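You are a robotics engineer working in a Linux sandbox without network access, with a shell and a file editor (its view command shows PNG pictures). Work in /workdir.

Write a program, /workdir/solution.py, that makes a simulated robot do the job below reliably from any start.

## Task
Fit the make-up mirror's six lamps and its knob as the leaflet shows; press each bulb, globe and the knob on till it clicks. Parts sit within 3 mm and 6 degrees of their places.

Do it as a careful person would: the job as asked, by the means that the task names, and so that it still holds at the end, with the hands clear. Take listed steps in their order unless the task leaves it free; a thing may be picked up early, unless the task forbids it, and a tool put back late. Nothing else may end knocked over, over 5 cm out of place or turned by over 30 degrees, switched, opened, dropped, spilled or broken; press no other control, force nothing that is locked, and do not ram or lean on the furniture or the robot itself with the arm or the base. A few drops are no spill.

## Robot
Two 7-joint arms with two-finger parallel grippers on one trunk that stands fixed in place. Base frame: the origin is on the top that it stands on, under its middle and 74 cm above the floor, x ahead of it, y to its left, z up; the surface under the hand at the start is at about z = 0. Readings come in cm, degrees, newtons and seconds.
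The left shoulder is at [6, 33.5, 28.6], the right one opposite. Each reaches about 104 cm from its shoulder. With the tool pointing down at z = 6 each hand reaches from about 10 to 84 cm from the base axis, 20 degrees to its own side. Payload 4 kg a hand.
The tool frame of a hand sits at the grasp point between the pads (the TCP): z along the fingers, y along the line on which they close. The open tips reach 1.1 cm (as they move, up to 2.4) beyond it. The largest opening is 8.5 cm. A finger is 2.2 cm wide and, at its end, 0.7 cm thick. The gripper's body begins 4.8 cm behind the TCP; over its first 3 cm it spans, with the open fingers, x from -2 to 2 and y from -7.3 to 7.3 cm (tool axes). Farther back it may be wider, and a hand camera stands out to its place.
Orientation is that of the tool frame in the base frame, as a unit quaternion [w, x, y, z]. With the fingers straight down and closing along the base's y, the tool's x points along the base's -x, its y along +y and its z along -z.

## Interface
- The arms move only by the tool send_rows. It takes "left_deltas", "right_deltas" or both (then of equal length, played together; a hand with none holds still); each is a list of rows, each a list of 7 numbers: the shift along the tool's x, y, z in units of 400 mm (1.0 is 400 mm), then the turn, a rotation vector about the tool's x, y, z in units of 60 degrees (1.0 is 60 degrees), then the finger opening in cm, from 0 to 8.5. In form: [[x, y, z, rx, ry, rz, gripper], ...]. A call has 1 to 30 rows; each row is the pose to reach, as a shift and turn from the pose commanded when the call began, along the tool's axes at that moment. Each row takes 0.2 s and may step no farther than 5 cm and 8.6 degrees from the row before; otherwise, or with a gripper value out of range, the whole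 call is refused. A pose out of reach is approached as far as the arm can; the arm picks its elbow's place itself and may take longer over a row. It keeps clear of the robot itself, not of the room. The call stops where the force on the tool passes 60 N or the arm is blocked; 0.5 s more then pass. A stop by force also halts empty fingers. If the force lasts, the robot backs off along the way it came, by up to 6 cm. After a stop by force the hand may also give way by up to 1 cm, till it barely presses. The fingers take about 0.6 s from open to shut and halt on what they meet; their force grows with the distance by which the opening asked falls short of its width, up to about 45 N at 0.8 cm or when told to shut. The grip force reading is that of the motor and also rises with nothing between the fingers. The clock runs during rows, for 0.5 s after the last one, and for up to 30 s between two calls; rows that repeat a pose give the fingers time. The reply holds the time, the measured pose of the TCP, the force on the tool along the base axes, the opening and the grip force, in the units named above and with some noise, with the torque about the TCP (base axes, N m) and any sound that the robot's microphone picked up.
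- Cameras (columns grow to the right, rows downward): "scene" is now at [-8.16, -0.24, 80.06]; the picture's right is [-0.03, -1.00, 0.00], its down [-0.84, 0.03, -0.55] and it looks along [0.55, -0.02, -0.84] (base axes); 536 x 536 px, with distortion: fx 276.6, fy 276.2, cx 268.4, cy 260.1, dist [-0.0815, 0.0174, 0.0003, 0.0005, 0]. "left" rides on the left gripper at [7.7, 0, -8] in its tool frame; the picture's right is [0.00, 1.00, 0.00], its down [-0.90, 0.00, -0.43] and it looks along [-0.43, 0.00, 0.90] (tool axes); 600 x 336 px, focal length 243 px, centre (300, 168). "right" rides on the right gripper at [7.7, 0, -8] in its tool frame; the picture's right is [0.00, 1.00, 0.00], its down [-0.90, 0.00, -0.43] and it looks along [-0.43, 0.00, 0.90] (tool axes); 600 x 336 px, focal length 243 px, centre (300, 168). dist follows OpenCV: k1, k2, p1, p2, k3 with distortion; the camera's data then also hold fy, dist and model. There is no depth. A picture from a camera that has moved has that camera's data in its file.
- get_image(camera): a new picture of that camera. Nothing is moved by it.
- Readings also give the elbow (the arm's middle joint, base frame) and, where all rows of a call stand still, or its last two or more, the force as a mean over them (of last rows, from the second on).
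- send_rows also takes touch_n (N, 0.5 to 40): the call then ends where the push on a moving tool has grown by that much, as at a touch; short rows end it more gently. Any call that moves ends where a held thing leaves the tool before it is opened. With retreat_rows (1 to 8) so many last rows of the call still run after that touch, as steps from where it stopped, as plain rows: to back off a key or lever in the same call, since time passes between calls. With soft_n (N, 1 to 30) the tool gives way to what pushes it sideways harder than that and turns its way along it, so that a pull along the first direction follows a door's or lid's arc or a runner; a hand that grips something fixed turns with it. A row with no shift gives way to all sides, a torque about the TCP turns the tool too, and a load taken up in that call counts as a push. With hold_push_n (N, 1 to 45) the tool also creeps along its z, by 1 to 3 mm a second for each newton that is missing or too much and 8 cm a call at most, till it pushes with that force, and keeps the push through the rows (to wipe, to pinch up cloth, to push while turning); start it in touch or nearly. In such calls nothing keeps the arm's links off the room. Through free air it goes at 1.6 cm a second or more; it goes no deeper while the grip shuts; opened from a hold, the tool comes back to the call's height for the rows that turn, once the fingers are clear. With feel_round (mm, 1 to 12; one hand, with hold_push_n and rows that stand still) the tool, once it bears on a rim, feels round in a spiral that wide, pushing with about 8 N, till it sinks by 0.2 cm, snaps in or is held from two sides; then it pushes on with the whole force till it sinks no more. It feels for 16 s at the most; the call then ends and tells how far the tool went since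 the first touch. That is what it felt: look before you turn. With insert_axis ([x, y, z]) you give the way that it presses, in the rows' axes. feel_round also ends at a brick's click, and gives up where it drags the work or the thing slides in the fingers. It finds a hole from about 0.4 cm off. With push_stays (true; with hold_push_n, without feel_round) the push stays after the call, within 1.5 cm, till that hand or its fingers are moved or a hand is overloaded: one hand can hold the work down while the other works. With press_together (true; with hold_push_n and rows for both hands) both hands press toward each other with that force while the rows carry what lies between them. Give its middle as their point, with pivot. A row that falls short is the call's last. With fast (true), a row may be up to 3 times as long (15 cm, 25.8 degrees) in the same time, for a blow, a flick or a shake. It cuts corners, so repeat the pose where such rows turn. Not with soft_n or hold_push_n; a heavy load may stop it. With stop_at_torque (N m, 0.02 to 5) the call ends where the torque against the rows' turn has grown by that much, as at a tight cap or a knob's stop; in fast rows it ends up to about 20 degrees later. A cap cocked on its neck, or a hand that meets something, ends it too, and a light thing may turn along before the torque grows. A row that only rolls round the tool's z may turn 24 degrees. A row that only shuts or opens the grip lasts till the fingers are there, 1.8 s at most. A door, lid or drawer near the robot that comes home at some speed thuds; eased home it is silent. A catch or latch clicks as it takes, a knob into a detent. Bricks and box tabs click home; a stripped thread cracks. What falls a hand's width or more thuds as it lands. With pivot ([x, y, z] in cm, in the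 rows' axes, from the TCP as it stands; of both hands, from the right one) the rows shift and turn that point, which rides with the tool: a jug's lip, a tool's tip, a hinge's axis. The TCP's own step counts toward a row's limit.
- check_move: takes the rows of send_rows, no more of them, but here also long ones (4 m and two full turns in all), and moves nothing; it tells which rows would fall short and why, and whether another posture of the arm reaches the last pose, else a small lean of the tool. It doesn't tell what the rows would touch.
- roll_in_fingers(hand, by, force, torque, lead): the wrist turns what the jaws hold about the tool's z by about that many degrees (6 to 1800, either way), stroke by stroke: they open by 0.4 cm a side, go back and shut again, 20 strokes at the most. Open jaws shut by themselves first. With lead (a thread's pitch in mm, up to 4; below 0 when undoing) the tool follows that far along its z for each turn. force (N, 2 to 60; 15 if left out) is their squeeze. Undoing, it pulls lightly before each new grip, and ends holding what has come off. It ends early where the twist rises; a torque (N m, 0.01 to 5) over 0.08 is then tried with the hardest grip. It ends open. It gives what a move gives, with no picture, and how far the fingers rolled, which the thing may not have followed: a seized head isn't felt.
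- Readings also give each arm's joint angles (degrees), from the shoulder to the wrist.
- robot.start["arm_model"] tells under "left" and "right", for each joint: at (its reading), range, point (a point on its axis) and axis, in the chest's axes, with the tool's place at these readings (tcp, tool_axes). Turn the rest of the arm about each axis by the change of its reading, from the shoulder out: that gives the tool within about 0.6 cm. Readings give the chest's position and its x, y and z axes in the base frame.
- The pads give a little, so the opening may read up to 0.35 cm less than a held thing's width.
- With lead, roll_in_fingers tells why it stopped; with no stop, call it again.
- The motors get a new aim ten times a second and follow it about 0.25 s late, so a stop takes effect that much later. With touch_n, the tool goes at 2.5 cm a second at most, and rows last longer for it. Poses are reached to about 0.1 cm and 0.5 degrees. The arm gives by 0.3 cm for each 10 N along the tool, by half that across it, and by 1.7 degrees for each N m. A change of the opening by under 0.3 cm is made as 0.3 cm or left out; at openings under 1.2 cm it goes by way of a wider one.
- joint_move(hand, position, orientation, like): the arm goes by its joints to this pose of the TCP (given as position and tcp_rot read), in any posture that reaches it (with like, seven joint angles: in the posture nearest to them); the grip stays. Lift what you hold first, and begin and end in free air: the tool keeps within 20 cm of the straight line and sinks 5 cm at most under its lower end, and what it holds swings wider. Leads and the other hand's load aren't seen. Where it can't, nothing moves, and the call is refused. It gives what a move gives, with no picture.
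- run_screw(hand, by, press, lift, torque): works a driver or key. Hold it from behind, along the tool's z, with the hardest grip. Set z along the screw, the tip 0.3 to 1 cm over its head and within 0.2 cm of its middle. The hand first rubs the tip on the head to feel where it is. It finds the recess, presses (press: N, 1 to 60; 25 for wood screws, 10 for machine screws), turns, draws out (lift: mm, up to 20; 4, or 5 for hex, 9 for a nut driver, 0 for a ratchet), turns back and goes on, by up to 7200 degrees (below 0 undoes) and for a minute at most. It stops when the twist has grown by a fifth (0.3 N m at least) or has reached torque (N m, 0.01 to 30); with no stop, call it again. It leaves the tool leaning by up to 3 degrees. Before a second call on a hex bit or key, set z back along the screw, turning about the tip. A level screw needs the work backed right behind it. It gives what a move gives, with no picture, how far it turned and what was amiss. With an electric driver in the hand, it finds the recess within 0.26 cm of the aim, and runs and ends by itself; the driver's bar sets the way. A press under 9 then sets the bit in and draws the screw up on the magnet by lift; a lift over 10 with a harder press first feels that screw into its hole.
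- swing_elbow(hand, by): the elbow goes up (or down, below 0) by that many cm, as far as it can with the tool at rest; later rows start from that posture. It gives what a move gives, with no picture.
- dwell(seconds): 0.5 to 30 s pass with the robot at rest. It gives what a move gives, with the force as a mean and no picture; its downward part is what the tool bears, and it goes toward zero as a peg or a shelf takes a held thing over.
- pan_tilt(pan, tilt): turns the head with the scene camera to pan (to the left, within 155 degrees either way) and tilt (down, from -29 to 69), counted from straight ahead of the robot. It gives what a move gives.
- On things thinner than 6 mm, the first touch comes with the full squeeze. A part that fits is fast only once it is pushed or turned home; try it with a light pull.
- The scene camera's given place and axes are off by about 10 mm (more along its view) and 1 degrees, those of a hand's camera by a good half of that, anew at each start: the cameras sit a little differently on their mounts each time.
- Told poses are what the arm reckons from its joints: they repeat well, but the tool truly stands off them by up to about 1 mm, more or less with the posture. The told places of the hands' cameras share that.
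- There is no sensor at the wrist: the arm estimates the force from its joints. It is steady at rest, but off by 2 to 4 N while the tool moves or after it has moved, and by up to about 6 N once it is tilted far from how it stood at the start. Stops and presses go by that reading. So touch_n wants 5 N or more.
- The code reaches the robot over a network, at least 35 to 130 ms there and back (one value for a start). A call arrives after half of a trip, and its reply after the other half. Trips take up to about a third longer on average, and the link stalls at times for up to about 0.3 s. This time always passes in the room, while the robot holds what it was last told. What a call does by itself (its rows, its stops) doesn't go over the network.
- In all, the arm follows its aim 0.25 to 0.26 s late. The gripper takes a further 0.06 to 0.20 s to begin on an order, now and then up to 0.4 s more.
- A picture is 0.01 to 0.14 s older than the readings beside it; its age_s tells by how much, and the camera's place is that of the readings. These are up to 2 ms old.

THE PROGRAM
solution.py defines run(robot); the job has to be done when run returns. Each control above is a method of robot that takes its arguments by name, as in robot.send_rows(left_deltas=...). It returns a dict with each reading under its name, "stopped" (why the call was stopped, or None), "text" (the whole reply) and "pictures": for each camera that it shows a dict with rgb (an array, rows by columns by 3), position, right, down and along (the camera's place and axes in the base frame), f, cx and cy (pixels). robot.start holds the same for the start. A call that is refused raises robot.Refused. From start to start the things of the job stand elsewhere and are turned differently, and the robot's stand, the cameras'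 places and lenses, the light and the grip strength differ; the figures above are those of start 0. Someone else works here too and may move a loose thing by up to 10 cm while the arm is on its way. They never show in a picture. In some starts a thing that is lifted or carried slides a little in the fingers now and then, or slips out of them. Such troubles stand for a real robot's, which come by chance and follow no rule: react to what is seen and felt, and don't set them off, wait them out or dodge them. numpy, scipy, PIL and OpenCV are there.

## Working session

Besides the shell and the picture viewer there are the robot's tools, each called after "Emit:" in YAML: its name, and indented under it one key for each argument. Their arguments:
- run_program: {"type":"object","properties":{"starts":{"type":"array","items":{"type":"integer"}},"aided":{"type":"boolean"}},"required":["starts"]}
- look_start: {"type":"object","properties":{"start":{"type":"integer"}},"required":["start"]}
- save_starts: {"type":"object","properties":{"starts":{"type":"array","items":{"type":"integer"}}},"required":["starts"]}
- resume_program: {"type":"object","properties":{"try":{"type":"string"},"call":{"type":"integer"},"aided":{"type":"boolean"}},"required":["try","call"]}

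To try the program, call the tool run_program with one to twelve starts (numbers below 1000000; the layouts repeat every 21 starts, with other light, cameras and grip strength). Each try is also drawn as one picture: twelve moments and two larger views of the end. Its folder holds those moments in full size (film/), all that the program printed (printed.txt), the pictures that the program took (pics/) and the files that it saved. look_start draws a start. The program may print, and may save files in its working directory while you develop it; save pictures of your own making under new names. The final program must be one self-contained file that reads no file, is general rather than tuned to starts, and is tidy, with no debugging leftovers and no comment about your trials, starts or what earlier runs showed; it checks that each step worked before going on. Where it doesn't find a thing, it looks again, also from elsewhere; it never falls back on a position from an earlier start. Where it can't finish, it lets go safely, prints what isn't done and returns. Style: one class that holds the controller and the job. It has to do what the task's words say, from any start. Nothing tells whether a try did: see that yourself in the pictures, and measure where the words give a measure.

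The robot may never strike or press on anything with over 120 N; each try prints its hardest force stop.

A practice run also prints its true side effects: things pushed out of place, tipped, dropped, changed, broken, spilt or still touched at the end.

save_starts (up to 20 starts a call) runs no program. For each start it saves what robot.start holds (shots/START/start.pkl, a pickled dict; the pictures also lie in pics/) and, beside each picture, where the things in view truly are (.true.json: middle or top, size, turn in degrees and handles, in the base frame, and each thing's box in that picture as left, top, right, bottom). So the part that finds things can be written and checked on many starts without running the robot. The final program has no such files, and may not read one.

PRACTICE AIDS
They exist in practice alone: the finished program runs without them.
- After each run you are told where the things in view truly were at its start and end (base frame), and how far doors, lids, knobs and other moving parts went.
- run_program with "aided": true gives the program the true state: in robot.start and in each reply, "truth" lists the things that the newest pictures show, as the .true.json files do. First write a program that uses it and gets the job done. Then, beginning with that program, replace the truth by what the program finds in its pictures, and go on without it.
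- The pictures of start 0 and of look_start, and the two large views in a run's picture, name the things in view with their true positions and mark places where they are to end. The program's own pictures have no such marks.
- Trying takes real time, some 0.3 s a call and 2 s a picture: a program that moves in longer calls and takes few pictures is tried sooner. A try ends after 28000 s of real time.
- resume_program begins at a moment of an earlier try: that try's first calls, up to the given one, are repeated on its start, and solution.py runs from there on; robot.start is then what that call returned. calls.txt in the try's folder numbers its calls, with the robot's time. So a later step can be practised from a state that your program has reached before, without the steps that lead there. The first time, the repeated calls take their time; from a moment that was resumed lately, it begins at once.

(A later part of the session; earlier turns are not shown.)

Emit:
run_program:
  starts: [1,2,3,4,5,7]
  aided: true

```text
start 1: the program ran to its end; ended at 133 s after 100 calls; force stops 0; side effects: none; picture: runs/011_start1/film.png
truly, at the start (base frame, cm): lamp collar middle [36.5, -37.5, 1.0], turned 90.0 degrees; lamp collar middle [44.0, -37.5, 1.0], turned 90.0 degrees; lamp collar middle [51.5, -37.5, 1.0], turned 90.0 degrees; lamp collar middle [50.9, 25.2, 1.0], turned -34.0 degrees; lamp collar middle [42.5, 24.6, 1.0], turned 118.0 degrees; lamp collar middle [44.0, 33.1, 1.0], turned -59.0 degrees; plug-in bulb middle [36.5, -31.3, 2.6], turned 180.0 degrees; opal globe middle [36.5, -44.9, 3.2], turned 90.0 degrees; plug-in bulb middle [44.0, -31.3, 2.6], turned 180.0 degrees; opal globe middle [44.0, -44.9, 3.2], turned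 90.0 degrees; plug-in bulb middle [51.5, -31.3, 2.6], turned 180.0 degrees; opal globe middle [51.5, -44.9, 3.2], turned 90.0 degrees; plug-in bulb middle [34.3, 22.5, 1.3], turned -149.0 degrees; opal globe middle [58.8, 23.1, 3.2], turned 2.0 degrees; plug-in bulb middle [53.0, 17.1, 1.3], turned -107.0 degrees; opal globe middle [36.2, 41.3, 2.7], turned -74.0 degrees
truly, at the end (base frame, cm): lamp collar middle [36.5, -37.5, 1.0], turned 90.0 degrees; lamp collar middle [44.0, -37.5, 1.0], turned 90.0 degrees; lamp collar middle [51.5, -37.5, 1.0], turned 90.0 degrees; plug-in bulb middle [36.5, -31.3, 2.6], turned 180.0 degrees; opal globe middle [36.5, -44.9, 3.2], turned 90.0 degrees; plug-in bulb middle [44.0, -31.3, 2.6], turned -180.0 degrees; opal globe middle [44.0, -44.9, 3.2], turned 90.0 degrees; plug-in bulb middle [51.5, -31.3, 2.6], turned 180.0 degrees; opal globe middle [51.5, -44.9, 3.2], turned 90.0 degrees; teal tray middle [47.0, -38.5, 0.8], turned 90.0 degrees; mirror frame middle [47.0, -6.0, 2.6], turned 90.0 degrees
go right [ 44.  -37.5   2.9] -> [ 44.04 -37.49   2.84] re 0.30 F [-0.7, 0.0, 2.8] w 4.41 39.2 t 61.6 
collar 12 [-0.02 -0.03  1.88] 90.0 0 4.41 38.6 62.9
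collar 15 [ 0.   -0.04  1.81] 90.0 0 4.41 39.0 63.7
collar 15 [-0.02 -0.04  1.83] 90.0 0 4.41 39.0 65.5
collar 15 [-0.04  0.02  1.86] 90.0 0 4.41 38.8 66.8
collar 15 [0.01 0.02 1.83] 90.0 0 4.41 38.9 68.6
collar 14 [ 0.01 -0.01  1.8 ] 90.0 0 4.41 38.7 69.9
collar 15 [ 0.   -0.06  1.78] 90.0 0 4.41 38.9 71.7
collar 10 [-0.01 -0.01  1.86] 90.0 0 4.41 39.0 72.9
go right [ 44.  -31.3   5.2] -> [ 44.02 -31.3    5.15] re 0.18 F [-2.1, 0.9, 2.4] w 1.55 50.0 t 87.9 
bulb 12 [0.05 0.02 2.57] -180.0 0 1.55 50.1 89.0
bulb 15 [-0.   -0.03  2.62] 180.0 0 1.55 50.0 89.8
bulb 15 [0.   0.04 2.57] -180.0 0 1.55 49.7 91.2
bulb 15 [0.03 0.03 2.63] -180.0 0 1.55 49.9 92.5
bulb 15 [ 0.04 -0.02  2.59] -180.0 0 1.55 49.9 94.3
bulb 14 [0.02 0.05 2.62] -180.0 0 1.55 49.9 95.8
bulb 15 [0.03 0.02 2.62] -180.0 0 1.55 49.9 97.2
bulb 10 [ 0.04 -0.02  2.56] -180.0 0 1.55 50.1 98.2
go right [ 44.  -44.9   5. ] -> [ 44.04 -44.89   5.  ] re 0.11 F [0.2, -0.9, 2.5] w 4.83 49.3 t 114.6 
globe 12 [-0.05 -0.03  1.86] 90.0 0 4.83 49.5 115.7
globe 15 [-0.01 -0.01  1.86] 90.0 0 4.83 48.9 116.5
globe 15 [-0.04  0.07  1.84] 90.0 0 4.83 48.9 118.7
globe 15 [-0.09  0.01  1.8 ] 90.0 0 4.83 48.8 120.0
globe 15 [ 0.01 -0.01  1.83] 90.0 0 4.83 49.1 121.8
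globe 14 [0.   0.03 1.86] 90.0 0 4.83 49.3 123.2
globe 15 [-0.01  0.04  1.85] 90.0 0 4.83 49.1 126.2
globe 10 [-0.05 -0.04  1.83] 90.0 0 4.83 49.2 127.9

start 2: the program ran to its end; ended at 139 s after 100 calls; force stops 0; side effects: none; picture: runs/011_start2/film.png
truly, at the start (base frame, cm): lamp collar middle [36.5, -37.5, 1.0], turned 90.0 degrees; lamp collar middle [44.0, -37.5, 1.0], turned 90.0 degrees; lamp collar middle [51.5, -37.5, 1.0], turned 90.0 degrees; lamp collar middle [36.5, 25.5, 1.0], turned 90.0 degrees; lamp collar middle [44.0, 25.5, 1.0], turned 90.0 degrees; lamp collar middle [51.5, 25.5, 1.0], turned 90.0 degrees; plug-in bulb middle [36.5, -31.3, 2.6], turned 180.0 degrees; opal globe middle [36.5, -44.9, 3.2], turned 90.0 degrees; plug-in bulb middle [44.0, -31.3, 2.6], turned 180.0 degrees; opal globe middle [44.0, -44.9, 3.2], turned 90.0 degrees; plug-in bulb middle [51.5, -31.3, 2.6], turned 180.0 degrees; opal globe middle [51.5, -44.9, 3.2], turned 90.0 degrees; plug-in bulb middle [36.5, 19.3, 2.6], turned 180.0 degrees; opal globe middle [39.7, 34.6, 3.2], turned 74.0 degrees; plug-in bulb middle [55.1, 20.5, 1.3], turned 10.0 degrees; opal globe middle [53.8, 41.3, 2.7], turned -89.0 degrees
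truly, at the end (base frame, cm): lamp collar middle [36.5, -37.5, 1.0], turned 90.0 degrees; lamp collar middle [44.0, -37.5, 1.0], turned 97.0 degrees; lamp collar middle [51.5, -37.5, 1.0], turned 90.0 degrees; plug-in bulb middle [36.5, -31.3, 2.6], turned -180.0 degrees; opal globe middle [36.5, -44.9, 3.2], turned 90.0 degrees; plug-in bulb middle [44.0, -31.3, 2.6], turned 180.0 degrees; opal globe middle [44.0, -45.0, 3.2], turned 90.0 degrees; plug-in bulb middle [51.5, -31.3, 2.6], turned -180.0 degrees; opal globe middle [51.5, -44.9, 3.2], turned 90.0 degrees; teal tray middle [47.0, -38.5, 0.8], turned 90.0 degrees; mirror frame middle [47.0, -6.0, 2.6], turned 90.0 degrees
go right [ 44.  -37.5   2.9] -> [ 43.99 -37.51   2.92] re 0.35 F [1.1, 0.0, 1.8] w 4.39 22.6 t 61.6 
collar 12 [-0.   -0.    1.92] 90.0 0 4.39 23.3 63.0
collar 15 [-0.03  0.03  1.94] 90.0 0 4.39 23.0 63.9
collar 15 [0.01 0.02 1.99] 97.0 0 4.35 21.6 66.4
collar 15 [-0.01 -0.03  1.97] 97.0 0 4.35 21.8 68.4
collar 15 [0.03 0.05 1.94] 97.0 0 4.35 21.2 70.9
collar 14 [-0.03  0.07  1.97] 97.0 0 4.35 21.8 72.9
collar 15 [0.05 0.01 1.99] 97.0 0 4.35 21.6 75.4
collar 10 [-0.01  0.    1.94] 97.0 0 4.35 21.5 76.3
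go right [ 44.  -37.5   2.9] -> [ 44.01 -37.49   2.96] re 0.11 F [1.6, 0.7, 2.3] w 4.35 21.7 t 80.8 stopped in row 18 (right hand): TOUCH
go right [ 44.  -31.3   5.2] -> [ 43.97 -31.34   5.21] re 0.16 F [0.6, 0.4, 1.8] w 1.56 37.8 t 92.3 
bulb 12 [0.04 0.06 2.65] 180.0 0 1.56 38.0 93.3
bulb 15 [0.04 0.02 2.61] 180.0 0 1.56 37.8 94.0
bulb 15 [0.05 0.   2.62] 180.0 0 1.56 37.6 95.4
bulb 15 [0.02 0.   2.56] -180.0 0 1.56 37.5 96.5
bulb 15 [ 0.08 -0.    2.6 ] 180.0 0 1.56 38.3 98.5
bulb 14 [ 0.08 -0.01  2.58] -180.0 0 1.56 37.7 100.0
bulb 15 [0.1  0.01 2.63] 180.0 0 1.56 37.5 101.4
bulb 10 [0.01 0.02 2.69] -180.0 0 1.56 37.5 102.4
go right [ 44.  -44.9   5. ] -> [ 43.97 -44.93   5.  ] re 0.20 F [1.2, 0.8, 0.1] w 4.83 37.8 t 118.4 
globe 12 [-0.02  0.03  1.74] 90.0 0 4.83 37.9 119.4
globe 15 [-0.    0.05  1.76] 90.0 0 4.83 37.5 120.2
globe 15 [ 0.02 -0.06  1.8 ] 90.0 0 4.83 37.5 122.5
globe 15 [0.02 0.02 1.76] 90.0 0 4.83 37.4 123.8
globe 15 [-0.04  0.03  1.86] 90.0 0 4.83 37.7 126.3
globe 14 [-0.01  0.03  1.82] 90.0 0 4.83 37.9 128.3
globe 15 [-0.   -0.02  1.74] 90.0 0 4.83 37.1 131.2
globe 10 [0.03 0.   1.83] 90.0 0 4.83 37.6 132.9

start 3: the program ran to its end; ended at 142 s after 100 calls; force stops 0; side effects: none; picture: runs/011_start3/film.png
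truly, at the start (base frame, cm): lamp collar middle [36.5, -37.5, 1.0], turned 90.0 degrees; lamp collar middle [44.0, -37.5, 1.0], turned 90.0 degrees; lamp collar middle [51.5, -37.5, 1.0], turned 90.0 degrees; lamp collar middle [46.1, 23.3, 1.0], turned -67.0 degrees; lamp collar middle [39.5, 41.3, 0.5], turned -126.0 degrees; lamp collar middle [57.6, 25.7, 1.0], turned 20.0 degrees; plug-in bulb middle [36.5, -31.3, 2.6], turned -180.0 degrees; opal globe middle [36.5, -44.9, 3.2], turned 90.0 degrees; plug-in bulb middle [44.0, -31.3, 2.6], turned 180.0 degrees; opal globe middle [44.0, -44.9, 3.2], turned 90.0 degrees; plug-in bulb middle [51.5, -31.3, 2.6], turned -180.0 degrees; opal globe middle [51.5, -44.9, 3.2], turned 90.0 degrees; plug-in bulb middle [20.8, 21.7, 0.8], turned 11.0 degrees; opal globe middle [36.5, 32.9, 3.2], turned 90.0 degrees; plug-in bulb middle [59.1, 19.1, 1.3], turned 109.0 degrees; opal globe middle [44.0, 32.9, 3.2], turned 90.0 degrees
truly, at the end (base frame, cm): lamp collar middle [36.5, -37.5, 1.0], turned 90.0 degrees; lamp collar middle [44.0, -37.5, 1.0], turned 90.0 degrees; lamp collar middle [51.5, -37.5, 1.0], turned 90.0 degrees; plug-in bulb middle [36.5, -31.3, 2.6], turned 180.0 degrees; opal globe middle [36.5, -44.9, 3.2], turned 90.0 degrees; plug-in bulb middle [44.0, -31.3, 2.6], turned 180.0 degrees; opal globe middle [44.1, -44.9, 3.2], turned 90.0 degrees; plug-in bulb middle [51.5, -31.3, 2.6], turned 180.0 degrees; opal globe middle [51.5, -44.9, 3.2], turned 90.0 degrees; teal tray middle [47.0, -38.5, 0.8], turned 90.0 degrees; mirror frame middle [47.0, -6.0, 2.6], turned 90.0 degrees
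go right [ 44.  -37.5   2.9] -> [ 44.03 -37.44   2.91] re 0.20 F [0.6, -0.9, 2.0] w 4.4 33.8 t 64.4 
collar 12 [0.   0.01 1.91] 90.0 0 4.4 33.7 66.5
collar 15 [ 0.02 -0.05  1.96] 90.0 0 4.4 33.4 67.5
collar 15 [-0.08 -0.05  1.94] 90.0 1 4.4 33.3 70.1
collar 15 [-0.   -0.02  1.89] 90.0 0 4.4 33.1 72.1
collar 15 [-0.03  0.06  1.9 ] 90.0 0 4.4 32.9 73.9
collar 14 [-0.01  0.03  1.97] 90.0 0 4.4 33.5 75.5
collar 15 [0.01 0.03 1.96] 90.0 0 4.4 33.7 77.5
collar 10 [-0.04  0.    1.87] 90.0 0 4.4 33.4 78.7
go right [ 44.  -31.3   5.2] -> [ 44.03 -31.27   5.16] re 0.23 F [1.0, -1.0, 1.3] w 1.56 42.8 t 94.3 
bulb 12 [-0.08  0.    2.64] 180.0 0 1.56 43.2 95.5
bulb 15 [-0.02  0.04  2.62] 180.0 0 1.56 42.7 96.3
bulb 15 [-0.04  0.    2.59] 180.0 0 1.56 42.6 97.8
bulb 15 [ 0.03 -0.05  2.62] 180.0 0 1.56 42.5 99.0
bulb 15 [-0.01 -0.05  2.59] 180.0 0 1.56 43.0 100.8
bulb 14 [-0.02  0.02  2.62] 180.0 0 1.56 43.5 102.4
bulb 15 [-0.08  0.01  2.61] 180.0 0 1.56 43.2 103.8
bulb 10 [-0.02  0.04  2.59] -180.0 0 1.56 43.0 104.8
go right [ 44.  -44.9   5. ] -> [ 43.98 -44.84   5.01] re 0.26 F [1.2, -0.9, 0.6] w 4.84 42.3 t 121.1 
globe 12 [-0.02 -0.04  1.77] 90.0 0 4.84 42.1 122.5
globe 15 [0.05 0.03 1.8 ] 90.0 0 4.84 41.9 123.3
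globe 15 [-0.01  0.02  1.76] 90.0 0 4.84 42.1 126.3
globe 15 [ 0.07 -0.03  1.83] 90.0 0 4.84 42.3 128.3
globe 15 [ 0.03 -0.    1.75] 90.0 0 4.84 41.9 130.9
globe 14 [ 0.03 -0.    1.82] 90.0 0 4.84 42.1 132.4
globe 15 [0.04 0.02 1.8 ] 90.0 0 4.84 42.0 134.7
globe 10 [ 0.04 -0.04  1.76] 90.0 0 4.84 42.4 135.7

start 4: the program ran to its end; ended at 138 s after 100 calls; force stops 0; side effects: none; picture: runs/011_start4/film.png
truly, at the start (base frame, cm): lamp collar middle [36.5, -27.5, 1.0], turned 90.0 degrees; lamp collar middle [44.0, -27.5, 1.0], turned 90.0 degrees; lamp collar middle [51.5, -27.5, 1.0], turned 90.0 degrees; lamp collar middle [44.2, 42.8, 1.0], turned -4.0 degrees; lamp collar middle [44.0, 35.5, 1.0], turned 90.0 degrees; lamp collar middle [51.5, 35.5, 1.0], turned 90.0 degrees; plug-in bulb middle [36.5, -21.3, 2.6], turned -180.0 degrees; opal globe middle [36.5, -34.9, 3.2], turned 90.0 degrees; plug-in bulb middle [44.0, -21.3, 2.6], turned 180.0 degrees; opal globe middle [44.0, -34.9, 3.2], turned 90.0 degrees; plug-in bulb middle [51.5, -21.3, 2.6], turned -180.0 degrees; opal globe middle [51.5, -34.9, 3.2], turned 90.0 degrees; plug-in bulb middle [26.8, 34.1, 0.8], turned 117.0 degrees; opal globe middle [36.5, 42.9, 3.2], turned 90.0 degrees; plug-in bulb middle [40.9, 27.9, 1.3], turned -134.0 degrees; opal globe middle [41.3, 51.0, 2.7], turned -43.0 degrees
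truly, at the end (base frame, cm): lamp collar middle [36.5, -27.5, 1.0], turned 90.0 degrees; lamp collar middle [43.2, -30.5, 1.0], turned 85.0 degrees; lamp collar middle [51.5, -27.5, 1.0], turned 90.0 degrees; plug-in bulb middle [36.5, -21.3, 2.6], turned 180.0 degrees; opal globe middle [36.5, -34.9, 3.2], turned 90.0 degrees; plug-in bulb middle [44.0, -21.3, 2.6], turned 180.0 degrees; opal globe middle [44.0, -34.9, 3.2], turned 90.0 degrees; plug-in bulb middle [51.5, -21.3, 2.6], turned 180.0 degrees; opal globe middle [51.5, -34.9, 3.2], turned 90.0 degrees; teal tray middle [47.0, -28.5, 0.8], turned 90.0 degrees; mirror leaflet middle [17.1, 5.0, 13.3], turned 88.0 degrees; mirror frame middle [47.0, 4.0, 2.6], turned 90.0 degrees
bulb 15 [-0.03  3.36 12.38] 180.0 0 0.0 38.1 102.3
go right [ 44.  -21.3  10. ] -> [ 48.09 -21.24   9.93] re 0.23 F [1.1, 0.1, 1.0] w 0.0 38.1 t 103.3 
bulb 10 [-0.09  3.41  7.33] 180.0 0 0.0 38.1 103.3
go right [ 44.  -21.3   5.2] -> [ 48.11 -21.28   5.08] re 0.23 F [0.1, -0.4, 1.0] w 0.0 38.8 t 106.3 
go right [ 44.  -21.3   5.2] -> [ 48.11 -21.3    5.19] re 0.23 F [0.6, -0.6, 0.7] w 2.99 0.0 t 107.5 
go right [ 44.  -21.3  14. ] -> [ 48.08 -21.32  13.97] re 0.36 F [-0.8, -0.3, -1.0] w 2.99 0.0 t 108.7 
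go right [ 44.  -34.9  14. ] -> [ 48.09 -34.97  13.93] re 0.28 F [1.1, 1.2, 0.4] w 6.39 0.0 t 111.7 
go right [ 44.  -34.9  14. ] -> [ 48.09 -34.9   13.96] re 0.16 F [1.0, 1.3, 0.4] w 6.39 0.1 t 112.6 
go right [ 44.  -34.9  14. ] -> [ 48.09 -34.9   13.96] re 0.16 F [1.0, 1.4, 0.5] w 6.39 0.1 t 113.4 
go right [ 44.  -34.9   5. ] -> [ 48.11 -34.9    4.91] re 0.16 F [1.1, 1.1, 1.6] w 6.39 0.0 t 117.6 
go right [ 44.  -34.9   5. ] -> [ 48.1  -34.89   4.91] re 0.16 F [0.9, 1.1, 1.5] w 4.0 0.0 t 119.3 
go right [ 44.  -34.9  12. ] -> [ 48.11 -34.87  12.01] re 0.26 F [0.8, -0.2, 0.5] w 4.0 0.1 t 120.4 
globe 12 [3.35 0.05 8.82] 90.0 0 4.0 0.1 120.4
go right [ 44.  -34.9  15. ] -> [ 48.07 -34.88  15.03] re 0.26 F [1.2, 0.7, 0.3] w 4.0 0.2 t 121.2 
globe 15 [ 3.38  0.04 11.84] 90.0 0 4.0 0.2 121.2
go right [ 47. -10.  15.] -> [ 51.09 -10.01  14.94] re 0.00 F [0.3, 0.0, 1.3] w 4.0 0.0 t 123.5 
globe 15 [ 0.41 24.89 11.74] 90.0 0 4.0 0.0 123.5
go right [ 56. -10.  15.] -> [60.09 -9.99 14.9 ] re 0.26 F [0.3, 0.0, 0.3] w 4.0 0.0 t 124.8 
globe 15 [-8.54 24.93 11.68] 90.0 0 4.0 0.0 124.8
go right [ 38. -10.  15.] -> [ 42.06 -10.01  15.  ] re 0.36 F [1.3, 0.5, 0.5] w 4.0 0.0 t 127.6 
globe 15 [ 1.87 24.91 11.76] 90.0 0 4.0 0.0 127.6
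go right [ 47. -10.  14.] -> [ 51.18 -10.07  13.93] re 0.26 F [0.7, 0.3, 1.0] w 4.0 0.0 t 128.9 
globe 14 [-7.14 24.85 10.71] 90.0 0 4.0 0.0 128.9
go right [ 44.  -34.9  15. ] -> [ 48.11 -34.94  14.98] re 0.36 F [1.3, 0.0, 1.2] w 4.0 0.1 t 131.1 
globe 15 [-4.13  0.03 11.77] 90.0 0 4.0 0.1 131.1
go right [ 44.  -34.9  10. ] -> [ 48.1  -34.94   9.94] re 0.11 F [0.1, 1.3, 1.5] w 4.0 0.0 t 132.1 
globe 10 [-4.1  -0.03  6.74] 90.0 0 4.0 0.0 132.1
go right [ 44.  -34.9   5. ] -> [ 48.1 -34.9   4.9] re 0.11 F [0.4, -0.9, 1.2] w 4.0 0.0 t 135.3 
go right [ 44.  -34.9   5. ] -> [ 48.09 -34.9    4.9 ] re 0.11 F [0.6, -1.0, 1.2] w 6.39 0.2 t 136.5 
go right [ 44.  -34.9  14. ] -> [ 48.11 -34.87  14.  ] re 0.16 F [0.9, 1.2, -0.1] w 6.39 0.1 t 137.8

start 5: the program ran to its end; ended at 146 s after 100 calls; force stops 0; side effects: none; picture: runs/011_start5/film.png
truly, at the start (base frame, cm): lamp collar middle [36.4, -32.5, 1.0], turned 89.0 degrees; lamp collar middle [43.9, -32.6, 1.0], turned 89.0 degrees; lamp collar middle [51.4, -32.7, 1.0], turned 89.0 degrees; lamp collar middle [39.2, 45.6, 0.5], turned -115.0 degrees; lamp collar middle [44.0, 30.5, 1.0], turned 90.0 degrees; lamp collar middle [57.5, 29.0, 1.0], turned 66.0 degrees; plug-in bulb middle [36.5, -26.3, 2.6], turned 179.0 degrees; opal globe middle [36.3, -39.9, 3.2], turned 89.0 degrees; plug-in bulb middle [44.0, -26.4, 2.6], turned 179.0 degrees; opal globe middle [43.8, -40.0, 3.2], turned 89.0 degrees; plug-in bulb middle [51.5, -26.5, 2.6], turned 179.0 degrees; opal globe middle [51.3, -40.1, 3.2], turned 89.0 degrees; plug-in bulb middle [22.3, 32.6, 0.8], turned 155.0 degrees; opal globe middle [36.5, 37.9, 3.2], turned 90.0 degrees; plug-in bulb middle [48.3, 24.3, 1.3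], turned 114.0 degrees; opal globe middle [36.9, 28.8, 3.2], turned -95.0 degrees
truly, at the end (base frame, cm): lamp collar middle [36.4, -32.5, 1.0], turned 89.0 degrees; lamp collar middle [43.9, -32.5, 1.0], turned 89.0 degrees; lamp collar middle [51.4, -32.7, 1.0], turned 89.0 degrees; plug-in bulb middle [36.5, -26.3, 2.6], turned 179.0 degrees; opal globe middle [36.3, -39.9, 3.2], turned 89.0 degrees; plug-in bulb middle [44.0, -26.4, 2.6], turned 179.0 degrees; opal globe middle [43.7, -40.0, 3.2], turned 89.0 degrees; plug-in bulb middle [51.5, -26.5, 2.6], turned 179.0 degrees; opal globe middle [51.3, -40.1, 3.2], turned 89.0 degrees; teal tray middle [46.9, -33.6, 0.8], turned 89.0 degrees; mirror frame middle [47.0, -1.0, 2.6], turned 90.0 degrees
go right [ 43.9 -32.6   2.9] -> [ 43.92 -32.62   2.96] re 0.27 F [-0.4, 0.2, 1.7] w 4.39 29.0 t 66.2 
collar 12 [0.03 0.   1.99] 89.0 0 4.39 28.6 67.7
collar 15 [-0.02 -0.02  2.02] 89.0 0 4.39 28.8 69.3
collar 15 [0.05 0.   1.94] 89.0 0 4.39 28.5 71.1
collar 15 [ 0.03 -0.02  1.99] 89.0 0 4.39 28.5 72.4
collar 15 [ 0.06 -0.02  1.95] 89.0 0 4.39 28.7 75.0
collar 14 [0.   0.04 2.01] 89.0 0 4.39 28.8 77.0
collar 15 [-0.01  0.04  1.94] 89.0 0 4.39 29.2 78.8
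collar 10 [0.02 0.03 2.  ] 89.0 0 4.39 28.9 79.8
go right [ 43.9 -32.6   2.9] -> [ 43.91 -32.58   2.96] re 0.14 F [-0.9, 0.2, -0.6] w 4.39 28.9 t 84.4 stopped in row 18 (right hand): TOUCH
go right [ 44.  -26.4   5.2] -> [ 43.93 -26.34   5.2 ] re 0.18 F [-0.4, 0.6, 0.1] w 1.56 36.8 t 95.6 
bulb 12 [-0.05 -0.01  2.69] 179.0 0 1.56 37.2 97.5
bulb 15 [-0.08 -0.03  2.68] 179.0 0 1.56 36.8 98.3
bulb 15 [-0.04  0.03  2.61] 179.0 0 1.56 36.9 100.5
bulb 15 [-0.11 -0.01  2.62] 179.0 0 1.56 36.7 101.7
bulb 15 [0.01 0.02 2.64] 179.0 0 1.56 36.9 104.2
bulb 14 [-0.01  0.01  2.65] 179.0 0 1.56 37.0 106.3
bulb 15 [-0.06  0.04  2.65] 179.0 0 1.56 36.8 108.5
bulb 10 [-0.1   0.01  2.69] 179.0 0 1.56 37.2 109.6
go right [ 43.8 -40.    5. ] -> [ 43.81 -39.96   4.93] re 0.20 F [-0.5, -0.4, 0.2] w 4.84 36.0 t 126.4 
globe 12 [0.02 0.01 1.75] 89.0 0 4.84 35.7 127.8
globe 15 [-0.    0.01  1.73] 89.0 0 4.84 36.1 128.6
globe 15 [-0.03 -0.07  1.76] 89.0 0 4.84 36.6 130.9
globe 15 [-0.06 -0.03  1.73] 89.0 0 4.84 36.3 132.3
globe 15 [-0.02  0.04  1.74] 89.0 0 4.84 36.0 134.1
globe 14 [-0.02  0.01  1.72] 89.0 0 4.84 36.2 136.2
globe 15 [-0.1   0.    1.78] 89.0 0 4.84 36.1 138.5
globe 10 [-0.06  0.02  1.77] 89.0 0 4.84 35.7 139.7

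start 7: the program ran to its end; ended at 127 s after 100 calls; force stops 0; side effects: none; picture: runs/011_start7/film.png
truly, at the start (base frame, cm): lamp collar middle [37.2, -38.1, 1.0], turned 90.0 degrees; lamp collar middle [44.7, -38.1, 1.0], turned 90.0 degrees; lamp collar middle [52.2, -38.0, 1.0], turned 90.0 degrees; lamp collar middle [44.1, 32.9, 1.0], turned 115.0 degrees; lamp collar middle [38.6, 40.6, 0.5], turned -149.0 degrees; lamp collar middle [46.0, 41.3, 0.5], turned -20.0 degrees; plug-in bulb middle [29.2, -45.2, 0.8], turned -69.0 degrees; opal globe middle [37.2, -45.5, 3.2], turned 90.0 degrees; plug-in bulb middle [44.7, -31.9, 2.6], turned -180.0 degrees; opal globe middle [44.7, -45.5, 3.2], turned 90.0 degrees; plug-in bulb middle [52.2, -31.8, 2.6], turned -180.0 degrees; opal globe middle [52.2, -45.4, 3.2], turned 90.0 degrees; plug-in bulb middle [36.5, 19.3, 2.6], turned 180.0 degrees; opal globe middle [36.5, 32.9, 3.2], turned 90.0 degrees; plug-in bulb middle [60.3, 30.7, 1.3], turned -29.0 degrees; opal globe middle [56.7, 41.1, 2.7], turned -77.0 degrees
truly, at the end (base frame, cm): lamp collar middle [37.2, -38.1, 1.0], turned 90.0 degrees; lamp collar middle [45.6, -35.0, 1.0], turned 83.0 degrees; lamp collar middle [52.2, -38.0, 1.0], turned 90.0 degrees; plug-in bulb middle [29.2, -45.2, 0.8], turned -69.0 degrees; opal globe middle [37.2, -45.5, 3.2], turned 90.0 degrees; plug-in bulb middle [44.7, -31.8, 2.6], turned -180.0 degrees; opal globe middle [44.8, -45.5, 3.2], turned 90.0 degrees; plug-in bulb middle [52.2, -31.8, 2.6], turned -180.0 degrees; opal globe middle [52.2, -45.4, 3.2], turned 90.0 degrees; teal tray middle [47.7, -39.0, 0.8], turned 90.0 degrees; mirror frame middle [47.0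, -6.0, 2.6], turned 90.0 degrees
go right [ 44.7 -38.1   2.9] -> [ 44.69 -38.13   2.92] re 0.16 F [-0.5, -1.6, 0.0] w 3.72 0.1 t 58.8 
collar 12 [ 3.11  0.83 11.08] 83.0 0 3.72 0.1 60.1
collar 15 [ 3.09  0.83 14.09] 83.0 0 3.72 0.0 60.8
collar 15 [-14.39  -1.37  14.02] 83.0 0 3.72 0.1 62.6
collar 15 [-14.34 -10.38  13.94] 83.0 0 3.72 0.0 63.8
collar 15 [-14.33   7.54  14.02] 83.0 0 3.72 0.0 65.7
collar 14 [-17.33   5.16  12.96] 90.0 0 3.72 0.2 67.0
collar 15 [-0.04 -7.56 13.95] 90.0 0 3.72 0.1 68.8
collar 10 [ 0.01 -7.48  9.  ] 90.0 0 3.72 0.1 69.8
go right [ 44.7 -31.9   5.2] -> [ 44.64 -31.94   5.18] re 0.16 F [-2.3, -1.3, 0.4] w 1.56 43.6 t 84.7 
bulb 12 [0.06 0.02 2.68] -180.0 0 1.56 43.5 85.7
bulb 15 [0.05 0.06 2.63] -180.0 0 1.56 43.6 86.4
bulb 15 [0.07 0.1  2.64] -180.0 0 1.56 43.7 87.8
bulb 15 [0.1  0.08 2.69] -180.0 0 1.56 43.6 89.0
bulb 15 [0.06 0.06 2.63] -180.0 0 1.56 43.7 90.9
bulb 14 [0.08 0.03 2.63] -180.0 0 1.56 43.8 92.1
bulb 15 [0.11 0.04 2.65] -180.0 0 1.56 43.5 93.5
bulb 10 [0.08 0.06 2.61] -180.0 0 1.56 44.3 94.4
go right [ 44.7 -45.5   5. ] -> [ 44.66 -45.54   5.03] re 0.28 F [-0.2, -0.5, 2.1] w 4.85 43.6 t 110.0 
globe 12 [0.11 0.02 1.84] 90.0 0 4.85 43.3 111.2
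globe 15 [0.1  0.01 1.9 ] 90.0 0 4.85 43.3 111.9
globe 15 [ 0.11 -0.04  1.82] 90.0 0 4.85 43.3 114.2
globe 15 [ 0.09 -0.02  1.87] 90.0 0 4.85 42.8 115.5
globe 15 [ 0.08 -0.02  1.89] 90.0 0 4.85 42.9 117.3
globe 14 [ 0.12 -0.04  1.82] 90.0 0 4.85 43.1 118.5
globe 15 [0.06 0.04 1.78] 90.0 0 4.85 43.4 120.7
globe 10 [ 0.11 -0.01  1.85] 90.0 0 4.85 43.4 121.6
```

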